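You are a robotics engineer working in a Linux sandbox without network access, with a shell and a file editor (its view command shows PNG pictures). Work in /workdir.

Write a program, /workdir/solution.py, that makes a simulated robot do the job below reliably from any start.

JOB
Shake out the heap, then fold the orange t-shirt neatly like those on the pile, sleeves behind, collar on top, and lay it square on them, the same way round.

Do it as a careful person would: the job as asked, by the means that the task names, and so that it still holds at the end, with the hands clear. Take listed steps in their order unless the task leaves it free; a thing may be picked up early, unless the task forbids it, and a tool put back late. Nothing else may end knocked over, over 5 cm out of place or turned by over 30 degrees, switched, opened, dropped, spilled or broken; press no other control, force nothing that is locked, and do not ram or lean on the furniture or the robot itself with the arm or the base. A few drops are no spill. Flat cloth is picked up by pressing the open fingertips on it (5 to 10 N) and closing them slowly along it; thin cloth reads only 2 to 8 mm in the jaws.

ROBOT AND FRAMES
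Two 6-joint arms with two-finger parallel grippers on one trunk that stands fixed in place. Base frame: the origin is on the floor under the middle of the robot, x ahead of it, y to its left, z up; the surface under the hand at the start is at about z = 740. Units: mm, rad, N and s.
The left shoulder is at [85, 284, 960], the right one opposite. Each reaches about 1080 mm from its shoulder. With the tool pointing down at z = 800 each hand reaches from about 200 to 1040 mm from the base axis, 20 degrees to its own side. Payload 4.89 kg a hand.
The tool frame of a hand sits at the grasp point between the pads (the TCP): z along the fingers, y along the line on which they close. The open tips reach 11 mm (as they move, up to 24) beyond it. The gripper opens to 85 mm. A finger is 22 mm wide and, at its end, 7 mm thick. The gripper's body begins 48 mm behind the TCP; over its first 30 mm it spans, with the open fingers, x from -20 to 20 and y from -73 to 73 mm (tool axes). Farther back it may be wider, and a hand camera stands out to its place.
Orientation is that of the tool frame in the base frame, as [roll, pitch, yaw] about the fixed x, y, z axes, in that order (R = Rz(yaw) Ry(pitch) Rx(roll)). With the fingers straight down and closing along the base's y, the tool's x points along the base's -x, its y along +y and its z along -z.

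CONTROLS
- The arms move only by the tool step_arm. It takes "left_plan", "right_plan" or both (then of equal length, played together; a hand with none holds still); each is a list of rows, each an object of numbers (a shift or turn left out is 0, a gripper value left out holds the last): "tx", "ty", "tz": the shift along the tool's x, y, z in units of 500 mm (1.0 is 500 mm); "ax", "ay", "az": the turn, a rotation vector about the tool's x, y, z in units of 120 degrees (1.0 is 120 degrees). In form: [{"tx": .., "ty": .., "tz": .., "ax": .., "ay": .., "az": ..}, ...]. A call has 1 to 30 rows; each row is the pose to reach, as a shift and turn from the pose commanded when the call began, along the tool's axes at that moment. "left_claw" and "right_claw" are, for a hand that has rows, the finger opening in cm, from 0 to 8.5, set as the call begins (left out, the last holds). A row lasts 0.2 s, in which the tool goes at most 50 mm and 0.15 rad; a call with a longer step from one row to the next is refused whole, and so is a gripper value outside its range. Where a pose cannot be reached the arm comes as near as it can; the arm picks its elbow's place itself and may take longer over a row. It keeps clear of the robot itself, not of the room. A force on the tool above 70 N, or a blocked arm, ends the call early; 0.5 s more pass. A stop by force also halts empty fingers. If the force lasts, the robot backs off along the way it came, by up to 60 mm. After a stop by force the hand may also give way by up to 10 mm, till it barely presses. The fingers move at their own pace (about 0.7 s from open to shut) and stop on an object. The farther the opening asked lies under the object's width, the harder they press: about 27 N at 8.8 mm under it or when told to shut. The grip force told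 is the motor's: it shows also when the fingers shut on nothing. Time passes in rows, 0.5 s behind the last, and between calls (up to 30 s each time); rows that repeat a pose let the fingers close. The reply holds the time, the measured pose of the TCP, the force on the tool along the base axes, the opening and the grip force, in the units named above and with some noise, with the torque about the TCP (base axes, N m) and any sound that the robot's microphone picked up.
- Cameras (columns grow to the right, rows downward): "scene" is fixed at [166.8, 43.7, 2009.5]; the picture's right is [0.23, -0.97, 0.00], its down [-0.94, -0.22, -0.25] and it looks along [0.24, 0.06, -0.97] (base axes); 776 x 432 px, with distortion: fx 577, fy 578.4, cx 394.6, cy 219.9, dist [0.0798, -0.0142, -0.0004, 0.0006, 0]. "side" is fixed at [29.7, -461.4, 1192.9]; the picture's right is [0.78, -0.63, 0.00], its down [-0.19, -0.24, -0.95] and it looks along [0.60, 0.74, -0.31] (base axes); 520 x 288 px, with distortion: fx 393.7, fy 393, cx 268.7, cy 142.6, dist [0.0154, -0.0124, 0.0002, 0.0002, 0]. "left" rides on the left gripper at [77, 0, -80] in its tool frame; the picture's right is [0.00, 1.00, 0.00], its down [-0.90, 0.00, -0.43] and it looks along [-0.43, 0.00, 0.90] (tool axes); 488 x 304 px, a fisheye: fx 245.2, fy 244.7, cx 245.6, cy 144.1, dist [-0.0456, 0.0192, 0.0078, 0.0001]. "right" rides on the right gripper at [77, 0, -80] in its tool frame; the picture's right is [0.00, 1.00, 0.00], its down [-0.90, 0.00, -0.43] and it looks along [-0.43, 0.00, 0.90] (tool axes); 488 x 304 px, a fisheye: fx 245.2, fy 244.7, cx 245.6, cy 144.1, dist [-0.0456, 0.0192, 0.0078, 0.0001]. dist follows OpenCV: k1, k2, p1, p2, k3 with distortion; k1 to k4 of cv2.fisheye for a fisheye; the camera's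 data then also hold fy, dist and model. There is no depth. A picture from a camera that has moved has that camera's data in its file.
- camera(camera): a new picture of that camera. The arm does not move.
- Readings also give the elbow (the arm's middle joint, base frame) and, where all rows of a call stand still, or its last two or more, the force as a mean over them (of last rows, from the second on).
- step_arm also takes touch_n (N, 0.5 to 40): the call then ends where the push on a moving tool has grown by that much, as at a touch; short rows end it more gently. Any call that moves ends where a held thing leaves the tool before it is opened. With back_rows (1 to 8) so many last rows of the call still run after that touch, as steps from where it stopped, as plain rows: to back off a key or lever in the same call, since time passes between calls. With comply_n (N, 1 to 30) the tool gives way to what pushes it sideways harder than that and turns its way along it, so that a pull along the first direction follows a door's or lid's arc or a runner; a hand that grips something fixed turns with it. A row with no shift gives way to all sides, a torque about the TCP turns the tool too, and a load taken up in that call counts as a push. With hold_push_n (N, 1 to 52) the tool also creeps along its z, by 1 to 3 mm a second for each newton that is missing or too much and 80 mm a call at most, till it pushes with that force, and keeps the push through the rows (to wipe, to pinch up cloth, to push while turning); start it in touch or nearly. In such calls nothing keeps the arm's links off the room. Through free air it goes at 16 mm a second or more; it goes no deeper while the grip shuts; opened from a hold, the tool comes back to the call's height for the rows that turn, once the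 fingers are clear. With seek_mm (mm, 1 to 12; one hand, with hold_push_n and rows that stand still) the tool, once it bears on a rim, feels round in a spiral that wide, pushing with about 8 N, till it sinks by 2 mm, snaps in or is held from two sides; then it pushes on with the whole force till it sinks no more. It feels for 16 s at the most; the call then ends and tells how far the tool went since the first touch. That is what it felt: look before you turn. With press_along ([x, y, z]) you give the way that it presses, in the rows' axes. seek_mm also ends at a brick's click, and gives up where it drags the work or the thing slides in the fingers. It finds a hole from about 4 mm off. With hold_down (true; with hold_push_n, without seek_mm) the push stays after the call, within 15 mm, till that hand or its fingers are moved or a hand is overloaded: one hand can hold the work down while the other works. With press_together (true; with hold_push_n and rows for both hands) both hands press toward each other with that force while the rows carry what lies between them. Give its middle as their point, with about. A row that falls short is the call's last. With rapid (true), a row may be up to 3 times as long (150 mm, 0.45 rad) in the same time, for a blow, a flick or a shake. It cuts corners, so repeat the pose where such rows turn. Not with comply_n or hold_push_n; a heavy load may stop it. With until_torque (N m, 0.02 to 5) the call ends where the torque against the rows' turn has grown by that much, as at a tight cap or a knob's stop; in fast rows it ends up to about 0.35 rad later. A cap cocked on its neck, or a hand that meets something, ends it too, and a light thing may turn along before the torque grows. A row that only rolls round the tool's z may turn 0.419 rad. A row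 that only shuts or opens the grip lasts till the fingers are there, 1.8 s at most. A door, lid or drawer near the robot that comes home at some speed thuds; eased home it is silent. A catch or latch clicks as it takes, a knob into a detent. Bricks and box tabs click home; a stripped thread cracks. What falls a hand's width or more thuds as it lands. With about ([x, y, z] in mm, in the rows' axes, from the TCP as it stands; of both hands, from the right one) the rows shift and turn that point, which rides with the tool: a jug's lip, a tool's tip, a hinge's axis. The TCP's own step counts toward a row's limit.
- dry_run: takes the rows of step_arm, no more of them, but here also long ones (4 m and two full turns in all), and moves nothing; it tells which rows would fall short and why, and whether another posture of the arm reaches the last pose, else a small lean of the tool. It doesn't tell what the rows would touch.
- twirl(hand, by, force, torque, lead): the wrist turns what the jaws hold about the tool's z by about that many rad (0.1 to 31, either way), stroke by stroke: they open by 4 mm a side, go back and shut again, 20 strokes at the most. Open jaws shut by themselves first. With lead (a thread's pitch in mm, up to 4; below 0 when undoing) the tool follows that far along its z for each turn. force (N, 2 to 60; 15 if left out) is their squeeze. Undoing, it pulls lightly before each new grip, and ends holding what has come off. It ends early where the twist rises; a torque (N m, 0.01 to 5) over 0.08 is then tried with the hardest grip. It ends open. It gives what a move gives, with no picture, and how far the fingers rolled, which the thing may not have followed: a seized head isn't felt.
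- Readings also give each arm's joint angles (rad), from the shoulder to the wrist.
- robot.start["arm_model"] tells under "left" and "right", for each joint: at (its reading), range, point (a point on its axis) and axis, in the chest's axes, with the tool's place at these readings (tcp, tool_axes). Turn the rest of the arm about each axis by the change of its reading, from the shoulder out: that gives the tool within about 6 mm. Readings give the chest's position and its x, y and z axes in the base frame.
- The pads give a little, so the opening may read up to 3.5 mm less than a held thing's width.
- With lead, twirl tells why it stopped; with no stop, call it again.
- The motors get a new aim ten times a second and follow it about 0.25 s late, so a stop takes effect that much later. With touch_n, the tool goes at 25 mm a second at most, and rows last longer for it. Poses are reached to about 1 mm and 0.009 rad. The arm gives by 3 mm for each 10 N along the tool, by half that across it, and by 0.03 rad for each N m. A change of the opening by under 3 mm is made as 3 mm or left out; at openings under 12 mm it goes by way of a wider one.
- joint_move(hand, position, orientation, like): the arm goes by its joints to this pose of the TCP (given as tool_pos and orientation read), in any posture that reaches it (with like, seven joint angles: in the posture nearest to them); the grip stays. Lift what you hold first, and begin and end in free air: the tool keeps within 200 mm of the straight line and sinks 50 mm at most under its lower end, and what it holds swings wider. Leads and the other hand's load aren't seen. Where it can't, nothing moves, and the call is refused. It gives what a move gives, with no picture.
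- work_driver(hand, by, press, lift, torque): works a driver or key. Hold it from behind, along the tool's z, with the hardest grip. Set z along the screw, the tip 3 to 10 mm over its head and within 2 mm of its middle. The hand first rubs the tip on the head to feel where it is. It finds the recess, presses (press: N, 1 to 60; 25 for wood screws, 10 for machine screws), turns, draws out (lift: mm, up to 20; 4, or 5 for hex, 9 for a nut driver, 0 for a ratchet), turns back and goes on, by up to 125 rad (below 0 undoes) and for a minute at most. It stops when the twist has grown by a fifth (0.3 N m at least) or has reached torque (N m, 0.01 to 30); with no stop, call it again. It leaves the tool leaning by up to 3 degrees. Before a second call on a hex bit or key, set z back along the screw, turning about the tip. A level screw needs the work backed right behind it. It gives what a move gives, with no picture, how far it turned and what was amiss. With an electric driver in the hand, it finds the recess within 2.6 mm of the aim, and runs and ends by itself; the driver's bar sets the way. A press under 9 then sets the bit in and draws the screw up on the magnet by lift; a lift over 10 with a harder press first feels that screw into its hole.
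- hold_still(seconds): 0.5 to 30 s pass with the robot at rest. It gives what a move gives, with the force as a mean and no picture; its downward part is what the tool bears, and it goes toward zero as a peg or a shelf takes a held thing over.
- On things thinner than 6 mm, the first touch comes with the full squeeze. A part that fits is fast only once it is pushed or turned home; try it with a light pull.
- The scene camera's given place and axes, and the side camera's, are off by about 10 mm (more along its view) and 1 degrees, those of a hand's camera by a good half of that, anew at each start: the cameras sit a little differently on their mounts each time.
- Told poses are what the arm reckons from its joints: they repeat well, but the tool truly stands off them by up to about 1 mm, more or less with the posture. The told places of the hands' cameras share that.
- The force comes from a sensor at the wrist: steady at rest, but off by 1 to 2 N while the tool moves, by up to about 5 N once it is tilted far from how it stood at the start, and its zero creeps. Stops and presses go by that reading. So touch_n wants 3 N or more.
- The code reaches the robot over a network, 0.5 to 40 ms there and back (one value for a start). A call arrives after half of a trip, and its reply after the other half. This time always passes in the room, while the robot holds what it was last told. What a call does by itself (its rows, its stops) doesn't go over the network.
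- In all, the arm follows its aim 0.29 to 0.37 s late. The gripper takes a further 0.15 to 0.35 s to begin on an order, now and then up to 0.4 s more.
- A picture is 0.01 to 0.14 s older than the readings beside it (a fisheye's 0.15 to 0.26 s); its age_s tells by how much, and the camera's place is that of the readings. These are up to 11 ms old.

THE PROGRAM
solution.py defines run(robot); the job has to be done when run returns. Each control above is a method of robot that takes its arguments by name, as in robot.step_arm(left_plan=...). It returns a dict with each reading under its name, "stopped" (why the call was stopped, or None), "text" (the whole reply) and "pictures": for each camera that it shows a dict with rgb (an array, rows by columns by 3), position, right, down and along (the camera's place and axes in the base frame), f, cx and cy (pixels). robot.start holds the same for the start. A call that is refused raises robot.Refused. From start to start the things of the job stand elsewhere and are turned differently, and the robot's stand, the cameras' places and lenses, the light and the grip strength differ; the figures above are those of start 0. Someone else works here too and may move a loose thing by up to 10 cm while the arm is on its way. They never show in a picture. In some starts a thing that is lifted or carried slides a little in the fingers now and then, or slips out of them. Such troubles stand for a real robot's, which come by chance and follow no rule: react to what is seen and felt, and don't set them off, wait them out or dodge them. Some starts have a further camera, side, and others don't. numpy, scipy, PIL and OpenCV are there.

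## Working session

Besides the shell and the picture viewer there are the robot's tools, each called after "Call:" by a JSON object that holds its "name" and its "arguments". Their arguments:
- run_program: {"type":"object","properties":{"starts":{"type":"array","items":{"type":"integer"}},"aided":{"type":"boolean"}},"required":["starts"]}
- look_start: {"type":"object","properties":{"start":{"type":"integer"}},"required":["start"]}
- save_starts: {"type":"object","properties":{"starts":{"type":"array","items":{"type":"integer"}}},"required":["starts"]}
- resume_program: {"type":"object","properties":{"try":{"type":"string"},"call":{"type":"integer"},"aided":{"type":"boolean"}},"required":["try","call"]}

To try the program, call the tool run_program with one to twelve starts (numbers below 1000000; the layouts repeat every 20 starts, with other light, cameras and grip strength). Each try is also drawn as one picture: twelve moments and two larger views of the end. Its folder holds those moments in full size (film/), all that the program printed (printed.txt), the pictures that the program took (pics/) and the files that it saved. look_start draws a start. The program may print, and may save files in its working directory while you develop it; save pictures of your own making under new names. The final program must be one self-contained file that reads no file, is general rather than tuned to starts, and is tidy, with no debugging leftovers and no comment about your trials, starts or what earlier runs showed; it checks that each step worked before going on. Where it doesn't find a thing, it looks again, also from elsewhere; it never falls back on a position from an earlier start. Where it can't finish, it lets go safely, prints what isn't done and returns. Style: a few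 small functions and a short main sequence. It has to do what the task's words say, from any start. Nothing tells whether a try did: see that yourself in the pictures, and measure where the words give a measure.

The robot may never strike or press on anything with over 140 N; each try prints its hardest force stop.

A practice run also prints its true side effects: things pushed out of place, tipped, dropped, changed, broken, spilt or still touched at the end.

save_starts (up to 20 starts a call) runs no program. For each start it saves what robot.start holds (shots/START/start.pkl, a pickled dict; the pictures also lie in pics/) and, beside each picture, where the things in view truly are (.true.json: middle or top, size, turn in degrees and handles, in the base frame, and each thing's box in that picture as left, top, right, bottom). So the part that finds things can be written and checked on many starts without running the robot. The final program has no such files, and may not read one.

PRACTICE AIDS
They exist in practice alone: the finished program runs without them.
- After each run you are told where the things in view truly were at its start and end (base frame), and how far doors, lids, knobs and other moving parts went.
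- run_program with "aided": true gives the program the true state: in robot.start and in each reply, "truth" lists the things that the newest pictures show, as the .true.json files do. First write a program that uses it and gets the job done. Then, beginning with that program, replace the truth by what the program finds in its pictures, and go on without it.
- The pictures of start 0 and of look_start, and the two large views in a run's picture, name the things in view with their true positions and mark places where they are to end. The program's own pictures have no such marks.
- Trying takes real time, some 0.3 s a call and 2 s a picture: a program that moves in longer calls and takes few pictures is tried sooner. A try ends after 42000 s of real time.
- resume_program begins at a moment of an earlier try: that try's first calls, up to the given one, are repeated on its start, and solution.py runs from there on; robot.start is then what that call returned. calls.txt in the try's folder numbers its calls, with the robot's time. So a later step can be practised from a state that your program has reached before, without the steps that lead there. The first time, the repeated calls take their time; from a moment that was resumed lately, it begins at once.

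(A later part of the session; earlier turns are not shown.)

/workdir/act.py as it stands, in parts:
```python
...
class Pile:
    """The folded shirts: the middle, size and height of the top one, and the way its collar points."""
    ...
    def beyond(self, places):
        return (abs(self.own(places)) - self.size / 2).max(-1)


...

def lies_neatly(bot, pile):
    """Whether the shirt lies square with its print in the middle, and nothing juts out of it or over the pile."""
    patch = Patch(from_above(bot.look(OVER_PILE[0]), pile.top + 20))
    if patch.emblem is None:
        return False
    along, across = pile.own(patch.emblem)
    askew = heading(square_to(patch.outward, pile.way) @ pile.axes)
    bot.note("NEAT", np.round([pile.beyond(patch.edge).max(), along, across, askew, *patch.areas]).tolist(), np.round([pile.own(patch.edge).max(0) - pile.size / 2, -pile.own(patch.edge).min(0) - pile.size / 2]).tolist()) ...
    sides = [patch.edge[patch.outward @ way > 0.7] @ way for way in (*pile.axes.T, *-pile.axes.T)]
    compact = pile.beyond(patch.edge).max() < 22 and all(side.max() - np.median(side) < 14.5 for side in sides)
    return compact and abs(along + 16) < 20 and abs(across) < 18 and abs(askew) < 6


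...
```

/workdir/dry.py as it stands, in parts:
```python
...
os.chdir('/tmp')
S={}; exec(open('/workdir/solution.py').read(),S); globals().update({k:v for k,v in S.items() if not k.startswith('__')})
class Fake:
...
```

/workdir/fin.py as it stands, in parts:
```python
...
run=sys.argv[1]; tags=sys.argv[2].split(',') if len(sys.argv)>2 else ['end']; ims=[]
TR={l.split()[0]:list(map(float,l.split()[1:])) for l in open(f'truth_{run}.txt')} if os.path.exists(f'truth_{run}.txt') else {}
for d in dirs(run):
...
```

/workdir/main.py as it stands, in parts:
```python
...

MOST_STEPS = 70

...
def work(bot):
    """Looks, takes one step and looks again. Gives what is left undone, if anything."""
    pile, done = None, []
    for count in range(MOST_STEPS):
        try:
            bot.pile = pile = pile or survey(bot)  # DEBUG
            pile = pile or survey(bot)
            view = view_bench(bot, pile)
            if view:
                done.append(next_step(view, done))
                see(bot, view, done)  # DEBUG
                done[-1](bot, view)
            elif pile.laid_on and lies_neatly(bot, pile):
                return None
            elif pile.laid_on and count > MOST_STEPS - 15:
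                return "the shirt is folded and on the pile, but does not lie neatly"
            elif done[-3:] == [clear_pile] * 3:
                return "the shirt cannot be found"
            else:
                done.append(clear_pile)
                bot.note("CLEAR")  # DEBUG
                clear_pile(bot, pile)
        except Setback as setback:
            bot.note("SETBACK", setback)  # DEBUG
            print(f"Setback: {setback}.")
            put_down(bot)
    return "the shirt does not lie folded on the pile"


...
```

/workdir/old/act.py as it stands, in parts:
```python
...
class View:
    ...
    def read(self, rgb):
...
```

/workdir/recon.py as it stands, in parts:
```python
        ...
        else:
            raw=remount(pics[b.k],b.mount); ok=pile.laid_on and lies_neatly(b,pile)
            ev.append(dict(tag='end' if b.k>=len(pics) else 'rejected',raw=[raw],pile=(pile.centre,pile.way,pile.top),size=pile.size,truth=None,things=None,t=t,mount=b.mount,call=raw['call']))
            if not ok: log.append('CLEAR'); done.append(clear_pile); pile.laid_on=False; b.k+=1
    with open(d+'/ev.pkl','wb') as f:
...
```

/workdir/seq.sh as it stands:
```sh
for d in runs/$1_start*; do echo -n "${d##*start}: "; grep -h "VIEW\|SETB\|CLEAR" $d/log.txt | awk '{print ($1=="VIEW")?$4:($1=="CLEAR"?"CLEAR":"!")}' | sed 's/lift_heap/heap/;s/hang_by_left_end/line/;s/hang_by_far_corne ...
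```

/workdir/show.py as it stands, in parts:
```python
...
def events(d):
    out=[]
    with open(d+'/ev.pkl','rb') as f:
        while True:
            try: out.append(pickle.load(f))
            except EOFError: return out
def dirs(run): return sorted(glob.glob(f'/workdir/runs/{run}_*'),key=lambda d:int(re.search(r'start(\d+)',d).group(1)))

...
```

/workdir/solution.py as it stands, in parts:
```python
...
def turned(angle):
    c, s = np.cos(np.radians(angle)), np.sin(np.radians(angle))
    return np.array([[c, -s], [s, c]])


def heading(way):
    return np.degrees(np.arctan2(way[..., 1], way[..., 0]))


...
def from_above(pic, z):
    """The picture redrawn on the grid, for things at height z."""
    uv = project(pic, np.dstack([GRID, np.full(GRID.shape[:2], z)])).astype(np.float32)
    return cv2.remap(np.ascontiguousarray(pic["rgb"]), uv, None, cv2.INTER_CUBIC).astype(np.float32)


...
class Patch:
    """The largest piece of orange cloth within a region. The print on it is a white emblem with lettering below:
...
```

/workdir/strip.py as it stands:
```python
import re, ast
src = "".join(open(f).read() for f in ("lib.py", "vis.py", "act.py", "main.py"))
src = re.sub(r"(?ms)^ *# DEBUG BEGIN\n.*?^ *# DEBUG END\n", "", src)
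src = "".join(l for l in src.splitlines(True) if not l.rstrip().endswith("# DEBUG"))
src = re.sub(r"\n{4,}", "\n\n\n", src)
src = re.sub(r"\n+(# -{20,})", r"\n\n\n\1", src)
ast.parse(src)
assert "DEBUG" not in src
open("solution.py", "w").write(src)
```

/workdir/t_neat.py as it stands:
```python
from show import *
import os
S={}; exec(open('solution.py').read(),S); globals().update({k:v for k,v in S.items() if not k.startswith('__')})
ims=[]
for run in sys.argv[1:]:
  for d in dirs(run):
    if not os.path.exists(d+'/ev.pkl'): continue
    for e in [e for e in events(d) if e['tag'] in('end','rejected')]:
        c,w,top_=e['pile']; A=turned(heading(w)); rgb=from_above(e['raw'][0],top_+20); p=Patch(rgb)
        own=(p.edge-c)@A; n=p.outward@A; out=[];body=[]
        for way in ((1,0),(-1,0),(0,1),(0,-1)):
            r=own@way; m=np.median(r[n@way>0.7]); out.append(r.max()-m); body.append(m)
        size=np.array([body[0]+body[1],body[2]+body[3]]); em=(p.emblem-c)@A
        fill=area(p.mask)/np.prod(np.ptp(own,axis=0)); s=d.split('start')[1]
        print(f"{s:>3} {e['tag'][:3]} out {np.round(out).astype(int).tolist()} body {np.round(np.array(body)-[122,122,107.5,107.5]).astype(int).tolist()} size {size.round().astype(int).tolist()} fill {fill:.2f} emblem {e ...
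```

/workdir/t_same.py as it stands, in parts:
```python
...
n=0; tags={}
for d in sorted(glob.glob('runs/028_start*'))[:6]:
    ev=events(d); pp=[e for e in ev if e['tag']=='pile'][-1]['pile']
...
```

```bash
cd /workdir && cat > truth_032.txt <<'E'
112 452 -332 -90
113 452 -332 -90
114 448 -333 -89
115 466 -333 -91
116 452 -332 -90
117 479 -332 -85
118 491 -332 -82
119 483 -333 -83
120 469 -333 -92
121 439 -333 -93
122 436 -333 -89
123 456 -334 -85
E
python recon.py 032 && sh seq.sh 032; grep -h SKIP runs/032*/log.txt | head -5; python fin.py 032 end,rejected; python t_neat.py 032; python t_half.py 032
```

```text
112: heap line line line pair heap line pair far pair SH HEM HALF Z CLEAR heap line line line pair far line pair SH HEM SH HALF Z 
113: heap line line SH far pair far line line pair far pair far pair SH HEM HALF Z 
114: heap line pair SH HEM HEM far pair SH HEM HALF Z 
115: heap line line line pair SH HEM HALF Z 
116: heap line pair heap line line pair far pair SH HEM HALF Z 
117: heap line SH SH far pair SH HEM HALF far pair far pair far pair SH HEM SH HEM SH HALF Z Z SH far pair SH HEM HALF Z 
118: heap line line pair SH HEM HALF Z 
119: heap line line pair far pair SH HEM SH HALF Z 
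120: heap line line line line line line pair far pair SH HEM HALF Z 
121: heap line line line line pair SH far pair SH HEM SH HEM HEM SH HALF Z 
122: heap line pair SH HEM SH HEM SH HALF Z far pair far pair far pair SH HEM HALF Z 
123: heap line line pair SH HEM SH HEM HALF Z 
112 rejected far/near/left/right [15, -3, 2, 11] own pile off [-1. -1.]
112 end far/near/left/right [3, -5, 3, 6] own pile off [-0. -0.]
113 end far/near/left/right [2, -2, 3, 3] own pile off [-0. -3.]
114 end far/near/left/right [9, -1, 9, 14] own pile off [-1. -0.]
115 end far/near/left/right [-1, -1, -4, 7] own pile off [-3. -4.]
116 end far/near/left/right [0, 1, 4, 3] own pile off [-6.  0.]
117 end far/near/left/right [3, 0, 2, 10] own pile off [-3. -4.]
118 end far/near/left/right [-1, 6, -1, 1] own pile off [-4. -4.]
119 end far/near/left/right [7, 2, -2, 5] own pile off [-4. -6.]
120 end far/near/left/right [4, 1, -3, 10] own pile off [-3. -3.]
121 end far/near/left/right [9, -2, 0, 1] own pile off [-2. -3.]
122 end far/near/left/right [12, -4, 4, 8] own pile off [ 5. -3.]
123 end far/near/left/right [-1, 0, -4, 15] own pile off [-2. -4.]
112 rej out [14, 7, 3, 3] body [2, -8, 3, 8] size [238, 226] fill 0.89 emblem [-6, 2] off-mid 4 askew 1.8 [231.0, 206.0]
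112 end out [4, 3, 1, 7] body [1, -6, 2, -1] size [239, 216] fill 0.92 emblem [-6, 3] off-mid 1 askew -1.2 [231.0, 206.0]
113 end out [2, 5, 5, 5] body [1, -5, 0, -3] size [240, 212] fill 0.91 emblem [-20, -5] off-mid -7 askew -0.4 [229.0, 204.0]
114 end out [4, 1, 4, 13] body [4, -3, 7, 2] size [245, 224] fill 0.88 emblem [-18, -4] off-mid -6 askew 1.7 [231.0, 207.0]
115 end out [2, 4, 2, 3] body [1, -5, -1, 1] size [240, 215] fill 0.94 emblem [-13, 1] off-mid 3 askew -0.9 [230.0, 206.0]
116 end out [8, 3, 3, 8] body [-1, -6, 3, -3] size [237, 215] fill 0.90 emblem [-12, 7] off-mid 4 askew -1.5 [230.0, 206.0]
117 end out [11, 2, 3, 1] body [-5, -4, 4, 6] size [235, 225] fill 0.91 emblem [-11, 9] off-mid 10 askew 1.5 [229.0, 205.0]
118 end out [7, 5, 1, 3] body [-5, -3, 1, -5] size [236, 211] fill 0.93 emblem [-13, 8] off-mid 5 askew -1.7 [229.0, 206.0]
119 end out [11, 6, 4, 3] body [3, -6, 1, 1] size [241, 217] fill 0.89 emblem [-5, 6] off-mid 6 askew 2.3 [232.0, 208.0]
120 end out [9, 3, 2, 7] body [-1, -4, 0, 2] size [239, 217] fill 0.91 emblem [-14, 7] off-mid 8 askew -2.2 [230.0, 207.0]
121 end out [10, 2, 2, 3] body [-1, -7, 2, -4] size [237, 213] fill 0.91 emblem [-6, 10] off-mid 7 askew -0.3 [227.0, 202.0]
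122 end out [9, 4, 5, 2] body [-4, -5, 2, 3] size [235, 220] fill 0.89 emblem [-12, 4] off-mid 4 askew 0.2 [218.0, 201.0]
123 end out [3, 8, 3, 9] body [-2, -7, 0, 5] size [235, 219] fill 0.89 emblem [-8, 2] off-mid 4 askew 1.8 [228.0, 203.0]
112 13 c92 s93 l15 d75 h89 -> fold_onto 0 [108, 106, 106] [121, 129, 135] [174, 183]
112 26 c94 s70 l0 d96 h97 -> fold_onto 0 [108, 110, 107] [132, 139, 132] [173, 184]
113 17 c88 s91 l26 d95 h90 -> fold_onto -1 [102, 100, 99] [147, 149, 146] [184, 179]
114 11 c84 s88 l36 d75 h89 -> fold_onto -0 [108, 114, 112] [137, 141, 139] [184, 191]
115 8 c93 s70 l0 d89 h88 -> fold_onto -0 [101, 101, 99] [142, 144, 142] [176, 182]
116 12 c77 s94 l18 d79 h84 -> fold_onto 1 [102, 105, 103] [133, 139, 136] [167, 180]
117 9 c72 s83 l12 d80 h89 -> hang_by_f -0 [105, 110, 112] [100, 117, 105] [156, 171]
117 21 c93 s68 l0 d94 h96 -> fold_onto -0 [109, 107, 104] [132, 132, 131] [175, 180]
117 29 c84 s83 l31 d72 h86 -> fold_onto -1 [104, 104, 103] [137, 137, 138] [178, 177]
118 7 c91 s87 l21 d87 h91 -> fold_onto 1 [107, 111, 110] [140, 132, 129] [189, 183]
119 10 c80 s73 l0 d80 h92 -> fold_onto 1 [109, 109, 107] [132, 136, 137] [178, 157]
120 13 c91 s84 l6 d91 h96 -> fold_onto -1 [103, 106, 103] [138, 141, 134] [183, 179]
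121 16 c94 s62 l0 d96 h96 -> fold_onto -1 [108, 109, 108] [125, 130, 127] [175, 178]
122 9 c71 s55 l0 d67 h94 -> fold_onto -2 [107, 109, 103] [133, 138, 140] [154, 171]
122 19 c90 s75 l1 d86 h92 -> fold_onto -0 [99, 99, 98] [136, 142, 146] [167, 176]
123 9 c71 s85 l22 d77 h78 -> fold_onto 0 [109, 108, 108] [138, 141, 139] [173, 161]
```

View /workdir/view/l.png

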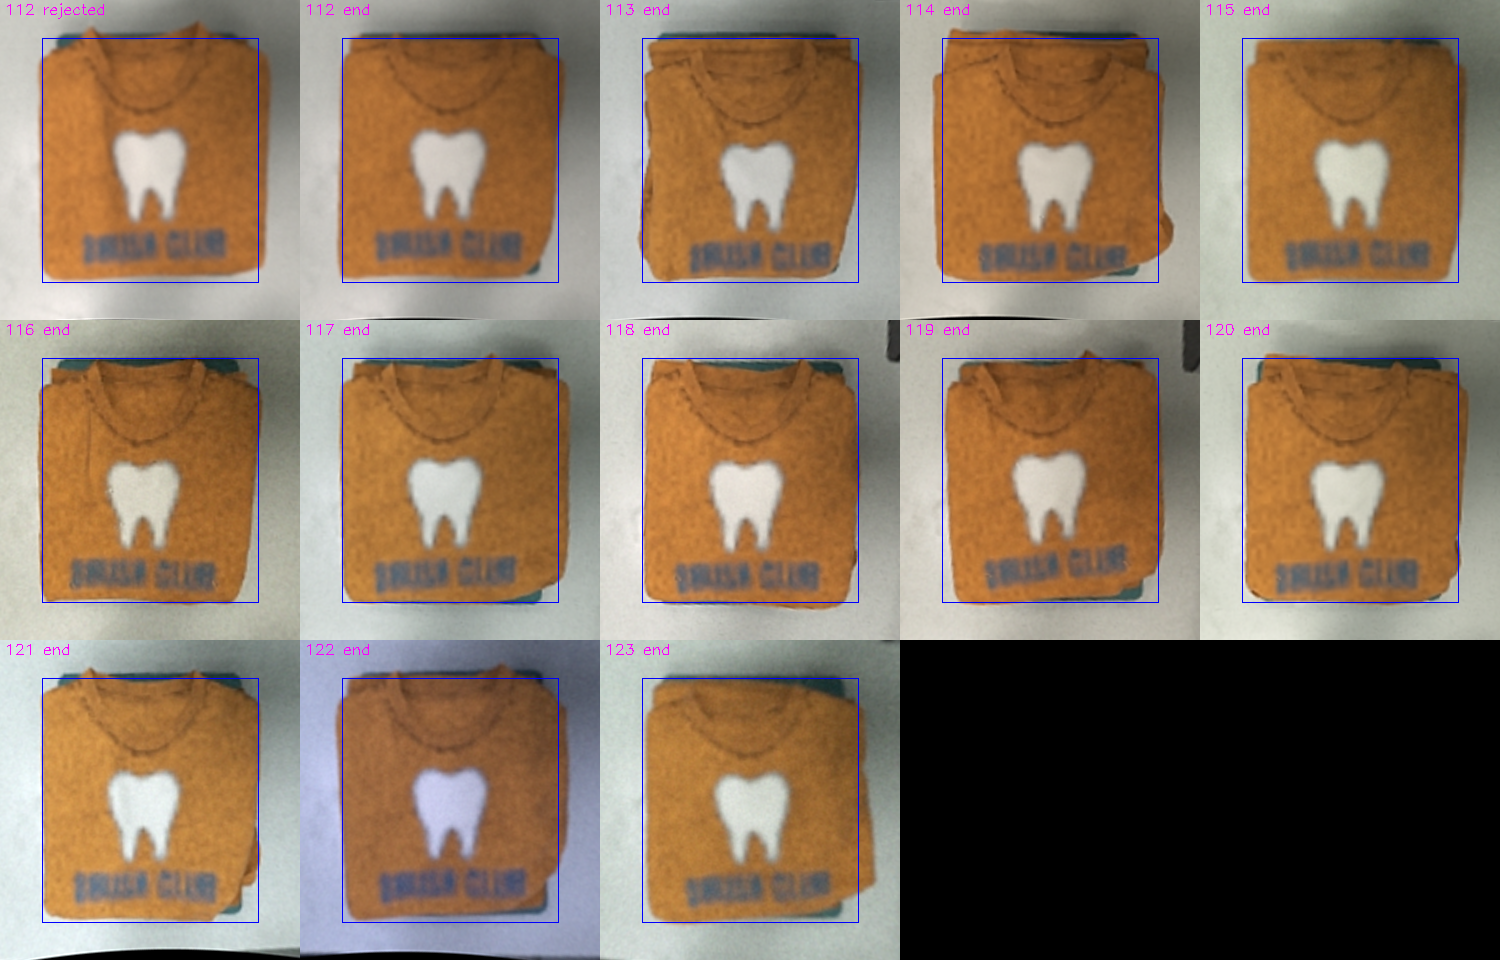

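```bash
cd /workdir; cat > t_lim.py <<'E'
from show import *
S={}; exec(open('solution.py').read(),S); globals().update({k:v for k,v in S.items() if not k.startswith('__')})
R=[]
for run in sys.argv[1:]:
  TR={l.split()[0]:list(map(float,l.split()[1:])) for l in open(f'truth_{run}.txt')}
  for d in dirs(run):
    s=d.split('start')[1]
    for e in [e for e in events(d) if e['tag'] in('end','rejected')]:
        c,w,top_=e['pile']; A=turned(heading(w)); p=Patch(from_above(e['raw'][0],top_+20)); W=np.array([(1,0),(-1,0),(0,1),(0,-1)])
        own=(p.edge-c)@A; n=p.outward@A
        jut=[(own@q).max()-np.median((own@q)[n@q>.7]) for q in W]; bey=(own@W.T).max(0)-np.repeat(e['size'],2)/2
        tr=(((p.edge-TR[s][:2])@turned(TR[s][2]+90))@W.T).max(0)-[122,122,107.5,107.5]
        R.append([*jut,*bey,*tr]); f=lambda r:' '.join('%3d'%round(q) for q in r)
        print(s,e['tag'][:3],'jut',f(jut),'| own',f(bey),'| true',f(tr),'| top %.0f'%top_)
R=np.array(R); print('own-true',(R[:,4:8]-R[:,8:]).mean(0).round(1),(R[:,4:8]-R[:,8:]).std(0).round(1))
for j,b in ((14.5,22),(12.5,20),(12,19),(11.5,18),(12,17)):
    ok=(R[:,:4].max(1)<j)&(R[:,4:8].max(1)<b); print(j,b,'accept %.2f'%ok.mean(),'worst true overhang',np.sort(R[ok,8:].max(1))[-4:].round())
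E
python t_lim.py 031 032
```

```text
100 end jut   8   1   2   4 | own  16   8   5  17 | true   8   1  -1  13 | top 804
101 end jut   6   7   3   4 | own  13  17  11  11 | true   3  12   2   9 | top 803
102 end jut   4   3   5   6 | own  11  14   9   0 | true   1   8   3  -5 | top 805
103 rej jut   7   7   7   6 | own  11   8  17  24 | true   1   1   9  18 | top 811
103 end jut  11   5   2   5 | own  12  11  15  13 | true   2   4   9  11 | top 811
104 end jut  13   4   2   7 | own  14  10   8  17 | true   5   7   2  15 | top 804
105 end jut   5   7   3   5 | own  13  11   4  11 | true   6   2  -4  11 | top 807
106 end jut   7   6   3   3 | own  12  15  10  13 | true   1   7   0  11 | top 806
107 end jut   8   2   2   7 | own  12   6   3   8 | true   3   1  -7   8 | top 805
108 end jut   5   4   2   3 | own   4  15   9   9 | true  -6   7   0   5 | top 803
109 rej jut  15   4   2   2 | own  24   3  10   8 | true  12  -3   2   5 | top 805
109 rej jut  15   7   1   1 | own  24   4   6   7 | true  11   0  -2   5 | top 805
109 rej jut   5   5   2  12 | own  15   5   8  24 | true   3   0  -2  21 | top 805
109 rej jut   8   3   4  18 | own  10  -2  13  27 | true  -2  -6   6  23 | top 805
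109 end jut  12   2   5   4 | own  14   6  11  12 | true   2   3   2  10 | top 805
110 end jut   4   8   2   3 | own  16   4  19  14 | true   7  -3  10  13 | top 807
111 end jut  12   5   3   1 | own  15  13  11  -2 | true   6   5   3  -7 | top 800
112 rej jut  14   7   3   3 | own  23   5  11  16 | true  15  -1   3  13 | top 805
112 end jut   4   3   1   7 | own  11   3   8  10 | true   3  -5   3   7 | top 805
113 end jut   2   5   5   5 | own  11   7  11   8 | true   3  -1   3   5 | top 803
114 end jut   4   1   4  13 | own  14   5  15  19 | true   8  -1  10  14 | top 807
115 end jut   2   4   2   3 | own  10   5   5   9 | true   0   0  -4   9 | top 804
116 end jut   8   3   3   8 | own  14   4  10  10 | true   1   3   5   5 | top 802
117 end jut  11   2   3   1 | own  14   5  12  12 | true   2   1   2  12 | top 806
118 end jut   7   5   1   3 | own  10   9   7   3 | true  -1   7   0   2 | top 806
119 end jut  11   6   4   3 | own  20   7   9   8 | true   9   4   0   9 | top 798
120 end jut   9   3   2   7 | own  15   6   6  12 | true   5   3  -2  12 | top 802
121 end jut  10   2   2   3 | own  18   5  10   5 | true   8  -2   1   2 | top 806
122 end jut   9   4   5   2 | own  19  13  15  11 | true  11  -4   5   7 | top 807
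123 end jut   3   8   3   9 | own   9   8   8  20 | true   0   2  -3  17 | top 804
own-true [9.9 6.  8.  2.5] [1.9 2.9 1.7 1.7]
14.5 22 accept 0.80 worst true overhang [13. 14. 15. 17.]
12.5 20 accept 0.67 worst true overhang [12. 12. 13. 13.]
12 19 accept 0.63 worst true overhang [12. 12. 13. 13.]
11.5 18 accept 0.50 worst true overhang [12. 12. 12. 13.]
12 17 accept 0.50 worst true overhang [11. 12. 12. 12.]
```

View /workdir/runs/032_start123/film.png

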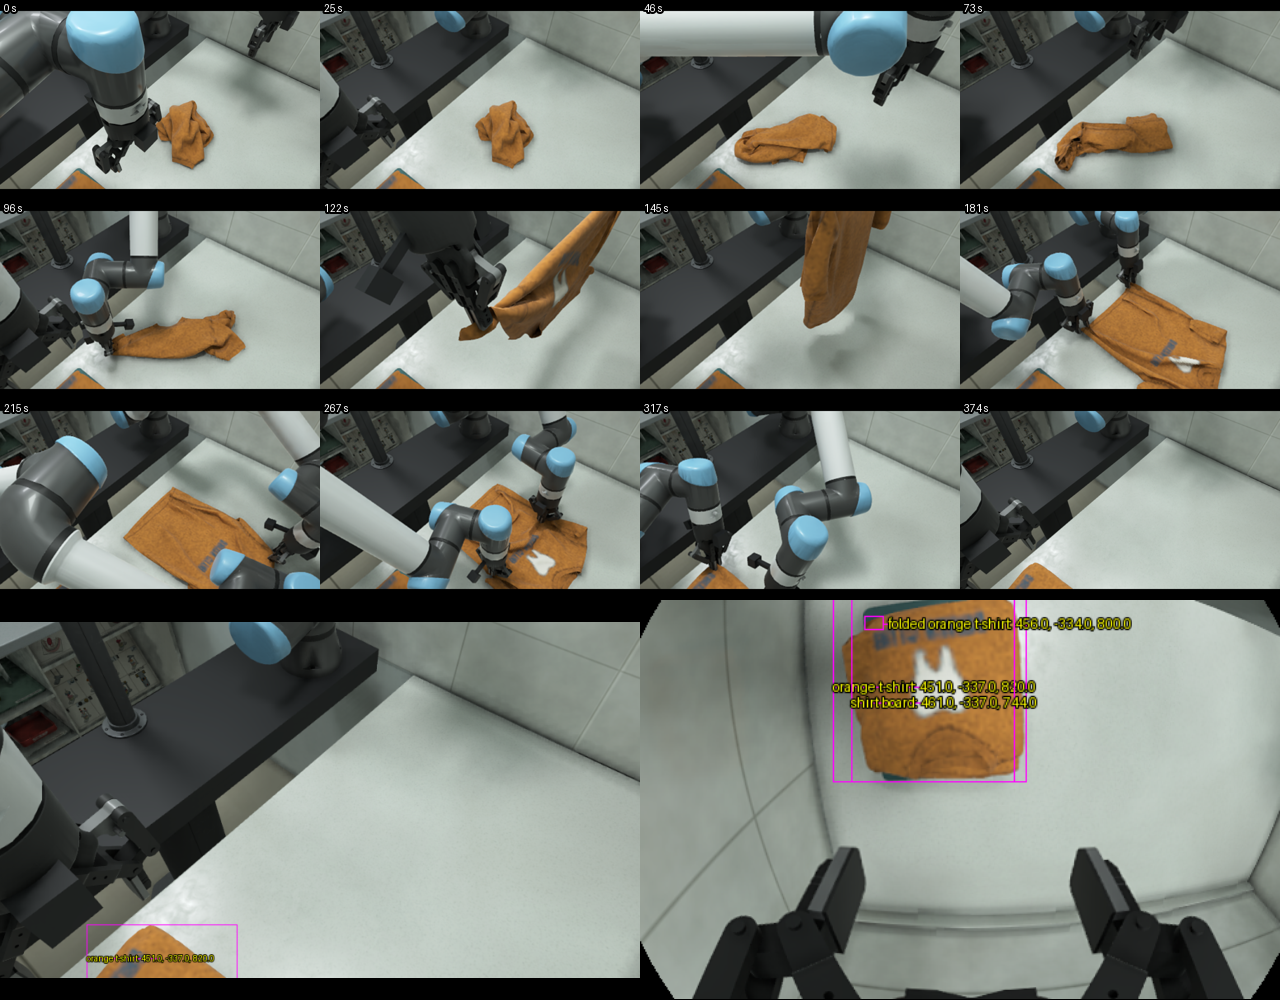

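```bash
cd /workdir && cat > /tmp/ed3.py <<'E'
def sub(f, a, b):
    s = open(f).read()
    assert s.count(a) == 1, (f, a, s.count(a))
    open(f, "w").write(s.replace(a, b))
sub("act.py", '''def lies_neatly(bot, pile):
    """Whether the shirt lies square with its print in the middle, and nothing juts out of it or over the pile."""
''', '''def lies_neatly(bot, pile, slack):
    """Whether the shirt lies square with its print in the middle, and nothing juts out of it or over the pile.
    slack (mm) widens the limits for that. The overhang counts from the pile's flat top, inside its rounded edges."""
''')
sub("act.py", '''    compact = pile.beyond(patch.edge).max() < 22 and all(side.max() - np.median(side) < 14.5 for side in sides)
''', '''    jut = max(side.max() - np.median(side) for side in sides)
    overhang = abs(pile.own(patch.edge)).max(0) - pile.size / 2
    compact = jut - slack < 12 and np.all(overhang - slack < (20, 15.5))
''')
sub("main.py", "lies_neatly(bot, pile):", "lies_neatly(bot, pile, slack=count / 20):")
sub("main.py", "MOST_STEPS = 70", "MOST_STEPS = 80")
sub("main.py", "MOST_STEPS - 15", "MOST_STEPS - 25")
sub("recon.py", "lies_neatly(b,pile)", "(lies_neatly(b,pile,len(done)/20) if lies_neatly.__code__.co_argcount>2 else lies_neatly(b,pile))")
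sub("recon.py", "if not ok: log", "if b.k<len(pics): log")
E
python /tmp/ed3.py && python strip.py && awk 'length>120{print FNR": "length}' solution.py; python - <<'E'
from show import *
S={}; exec(open('solution.py').read(),S); globals().update({k:v for k,v in S.items() if not k.startswith('__')})
out=[]
for run in ('031','032'):
  for d in dirs(run):
    for e in [e for e in events(d) if e['tag'] in('end','rejected')]:
        p=Pile(e['pile'][2]); p.centre,p.way=e['pile'][:2]; p.axes=turned(heading(p.way)); p.size=e['size']
        class B: look=lambda s,_:e['raw'][0]
        out.append(d.split('start')[1]+e['tag'][0]+':'+''.join('ny'[int(lies_neatly(B(),p,c/20))] for c in (12,30,55)))
print(*out)
E
sed -i "s#glob.glob('runs/028_start\*'))\[:6\]#glob.glob('runs/028_start*'))[:2]#" t_same.py && python t_same.py solution.py | tail -5; sed -n 318,470p solution.py
```

```text
100e:nny 101e:yyy 102e:yyy 103r:nnn 103e:yyy 104e:nny 105e:yyy 106e:yyy 107e:yyy 108e:yyy 109r:nnn 109r:nnn 109r:nnn 109r:nnn 109e:yyy 110e:nnn 111e:yyy 112r:nnn 112e:yyy 113e:yyy 114e:nnn 115e:yyy 116e:yyy 117e:yyy 118e:yyy 119e:yyy 120e:yyy 121e:yyy 122e:yyy 123e:nnn
same in 19 {'lift_heap': 2, 'hang_by_left_end': 5, 'spread_by_ends': 2, 'lay_by_shoulders': 3, 'lay_by_hem': 3, 'fold_in_half': 2, 'fold_onto_pile': 2}
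undefined {'refusal', 'setback'}
unused {'run', '_'}
unused attrs set()
bot.* {'hold', 'at', 'holds', 'play', 'move', 'mount', 'look'}

    def __init__(self, top):
        self.top, self.laid_on = top, False

    def find(self, bot):
        for place in OVER_PILE:
            with suppress(Setback):
                pic = bot.look(place)
                patch = Patch(from_above(pic, self.top), GRID[..., 1] < -120)
                if patch.emblem is None or np.ptp(patch.edge, axis=0).max() > 300:
                    continue
                self.way = square_to(patch.outward, patch.points.mean(0) - GRID[patch.printed].mean(0))
                self.axes = turned(heading(self.way))
                low, high = np.percentile(patch.edge @ self.axes, (5, 95), axis=0)
                self.centre, self.size = self.axes @ (low + high) / 2, high - low
                return self
        raise Setback("the pile is not in view")

    def own(self, places):
        """Places as (towards the collar, to the left) from the pile's middle."""
        return (places - self.centre) @ self.axes

    def beyond(self, places):
        return (abs(self.own(places)) - self.size / 2).max(-1)


def survey(bot):
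    """Finds the pile, and from pictures of its print how high it is and how the hand's camera sits on its mount."""
    top = TABLE + 66
    x, y = Pile(top).find(bot).centre
    sightings = []
    for place in ROUND_PILE:
        with suppress(Setback):
            pic = bot.look(place + pose(np.clip(x, 450, 500), max(y, -335), top))
            emblem = Patch(from_above(pic, top), np.linalg.norm(GRID - (x, y), axis=-1) < 120).emblem
            if emblem is not None:
                sightings.append((pic, np.append(emblem, top)))
    if len(sightings) < 5:
        raise Setback("the pile's print was seen too seldom")
    bot.mount, emblem = mount_error(sightings)
    return Pile(emblem[2]).find(bot)


class View(Patch):
    """The cloth on the bench beside the pile, from above."""

    def __init__(self, pics, pile):
        near, far = (from_above(pic, TABLE + 5) for pic in pics)
        beside_pile = (pile.own(GRID)[..., 1] > 0) & (pile.beyond(GRID) > 22)
        super().__init__(np.where(GRID[..., :1] < 570, near, far), beside_pile)
        self.pile = pile
        self.outline = Outline(self)
        self.front_up = area(self.printed) > 1200
        self.reachable = self.points[in_reach("left", *self.points.T, margin=15)]
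        if not len(self.reachable):
            raise Setback("the shirt is out of reach")

    def tip(self, direction):
        """Where to pinch the cloth's farthest corner in that direction, and the way that corner points."""
        points = self.reachable
        reach = points @ direction
        end = points[reach > reach.max() - 3].mean(0)
        way = unit(end - points[np.linalg.norm(points - end, axis=1) < 45].mean(0))
        return end - 20 * way, way

    def ends(self):
        """The two corners that lie farthest apart, the left one first."""
        ways = turned(np.arange(30, 150, 3))[:, 0].T
        way = ways[np.argmax(np.ptp(self.edge @ ways.T, axis=0))]
        return self.tip(way), self.tip(-way)

    def grip(self, target, way):
        """The place by the target, on an edge that faces that way, where both fingertips come down on cloth."""
        along, across = np.mgrid[-70:2, -100:101].reshape(2, -1, 1)
        spots = target + along * way + across * left_of(way)
        depth = np.minimum(*(sample(self.depth, spots + s * left_of(way)) for s in (17, -17)))
        return spots[np.argmin((4 * along ** 2 + across ** 2)[:, 0] + 1e4 * np.maximum(7 - depth, 0))]

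    def hold_turn(self):
        """The turn of the line between the hands at which the left hand is on the shirt's own right side."""
        return nearest_turn(heading(self.outline.map[0]) - (90 if self.front_up else 270), 0, 360)

    def edge_grips(self, u, v):
        """Poses that pinch the edge at v, u or a little more to both sides of the middle. None if the hands lack reach
        or room there; they need more room when one stands behind the other."""
        turn = self.hold_turn()
        turn = turn if abs(turn) < WIDEST_TURN else nearest_turn(turn, 0, 180)
        way = unit(self.outline.map[1]) * np.sign(v - EMBLEM[1])
        for wide in (u, u + 20, u + 40):
            spots = [self.grip(self.outline.place(s, v), way) for s in (wide, -wide)]
            left, right = sorted(spots, key=lambda spot: -spot @ turned(turn)[:, 1])
            roomy = np.linalg.norm(left - right) > 180 + 0.1 * abs(left - right)[0]
            if roomy and self.covers(spots).all() and in_reach("left", *left) and in_reach("right", *right):
                return {"left": pose(*left, PINCH, turn), "right": pose(*right, PINCH, turn)}

    def halved(self):
        """If the shirt lies well folded in half: the middle of the crease, the way to the collar, and the length."""
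        if self.emblem is None:
            return None
        up = square_to(self.outward[self.edge[:, 0] < self.emblem[0] - 70], np.array([1, 0]))
        sides = left_of(up), -left_of(up)
        below = np.array([self.extent(self.emblem + 100 * side, -up) for side in sides])
        above = np.array([self.extent(self.emblem + 100 * side, up) for side in (*sides, 0)])
        flanks = [100 + self.extent(self.emblem + 100 * side - 70 * up, side) for side in sides]
        even = np.all(abs(below - 105) < 18) and np.all(abs(above - 134) < 19)
        if even and abs(heading(up)) < 15 and min(flanks) > 150:
            return self.emblem - below.mean() * up, up, below.mean() + max(above.mean(), EMBLEM[1])


def view_bench(bot, pile):
    """None if no cloth is found there, even on a second look."""
    for roll in (0, 25):
        with suppress(NotInView):
            places = pose(470, MIDDLE, 1130, 0, -12, roll), pose(640, MIDDLE, 1100, 0, 0, roll)
            return View([bot.look(place) for place in places], pile)


def lies_neatly(bot, pile, slack):
    """Whether the shirt lies square with its print in the middle, and nothing juts out of it or over the pile.
    slack (mm) widens the limits for that. The overhang counts from the pile's flat top, inside its rounded edges."""
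    patch = Patch(from_above(bot.look(OVER_PILE[0]), pile.top + 20))
    if patch.emblem is None:
        return False
    along, across = pile.own(patch.emblem)
    askew = heading(square_to(patch.outward, pile.way) @ pile.axes)
    sides = [patch.edge[patch.outward @ way > 0.7] @ way for way in (*pile.axes.T, *-pile.axes.T)]
    jut = max(side.max() - np.median(side) for side in sides)
    overhang = abs(pile.own(patch.edge)).max(0) - pile.size / 2
    compact = jut - slack < 12 and np.all(overhang - slack < (20, 15.5))
    return compact and abs(along + 16) < 20 and abs(across) < 18 and abs(askew) < 6


# ---------------------------------------------------------------- handling cloth

def shifted(p, z=0.0, back=0.0):
    """The pose z mm higher and back mm back along the fingers."""
    return p + np.append((0, 0, z) - back * axes_of(p)[:, 2], (0, 0, 0))


def at_least(p, z):
    return shifted(p, max(0, z - p[2]))


def raised(bot, hands, z):
    return {hand: at_least(bot.at(hand), z) for hand in hands}


def abreast(x, y, z, span, turn=0.0, lean=0.0, roll=0.0, twist=0.0):
    """Both hands span mm apart round (x, y), on a line turned from the robot's y; twist turns the cameras outwards."""
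    half = turned(turn) @ (0, span / 2)
    return {hand: pose(x + s * half[0], y + s * half[1], z, turn - s * twist, lean, roll) for hand, s in SIDE.items()}
```

```bash
cd /workdir && python - <<'E'
s=open('act.py').read()
a="slack (mm) widens the limits for that. The overhang counts from the pile's flat top, inside its rounded edges."
assert a in s
open('act.py','w').write(s.replace(a,"slack (mm) widens the limits on jutting, for when few steps are left to fold it again."))
E
python strip.py && mkdir -p old/v033 && cp lib.py vis.py act.py e_head.py main.py solution.py old/v033/; md5sum solution.py
```

```text
de356482e24edc668455275bdf37b87f  solution.py
```

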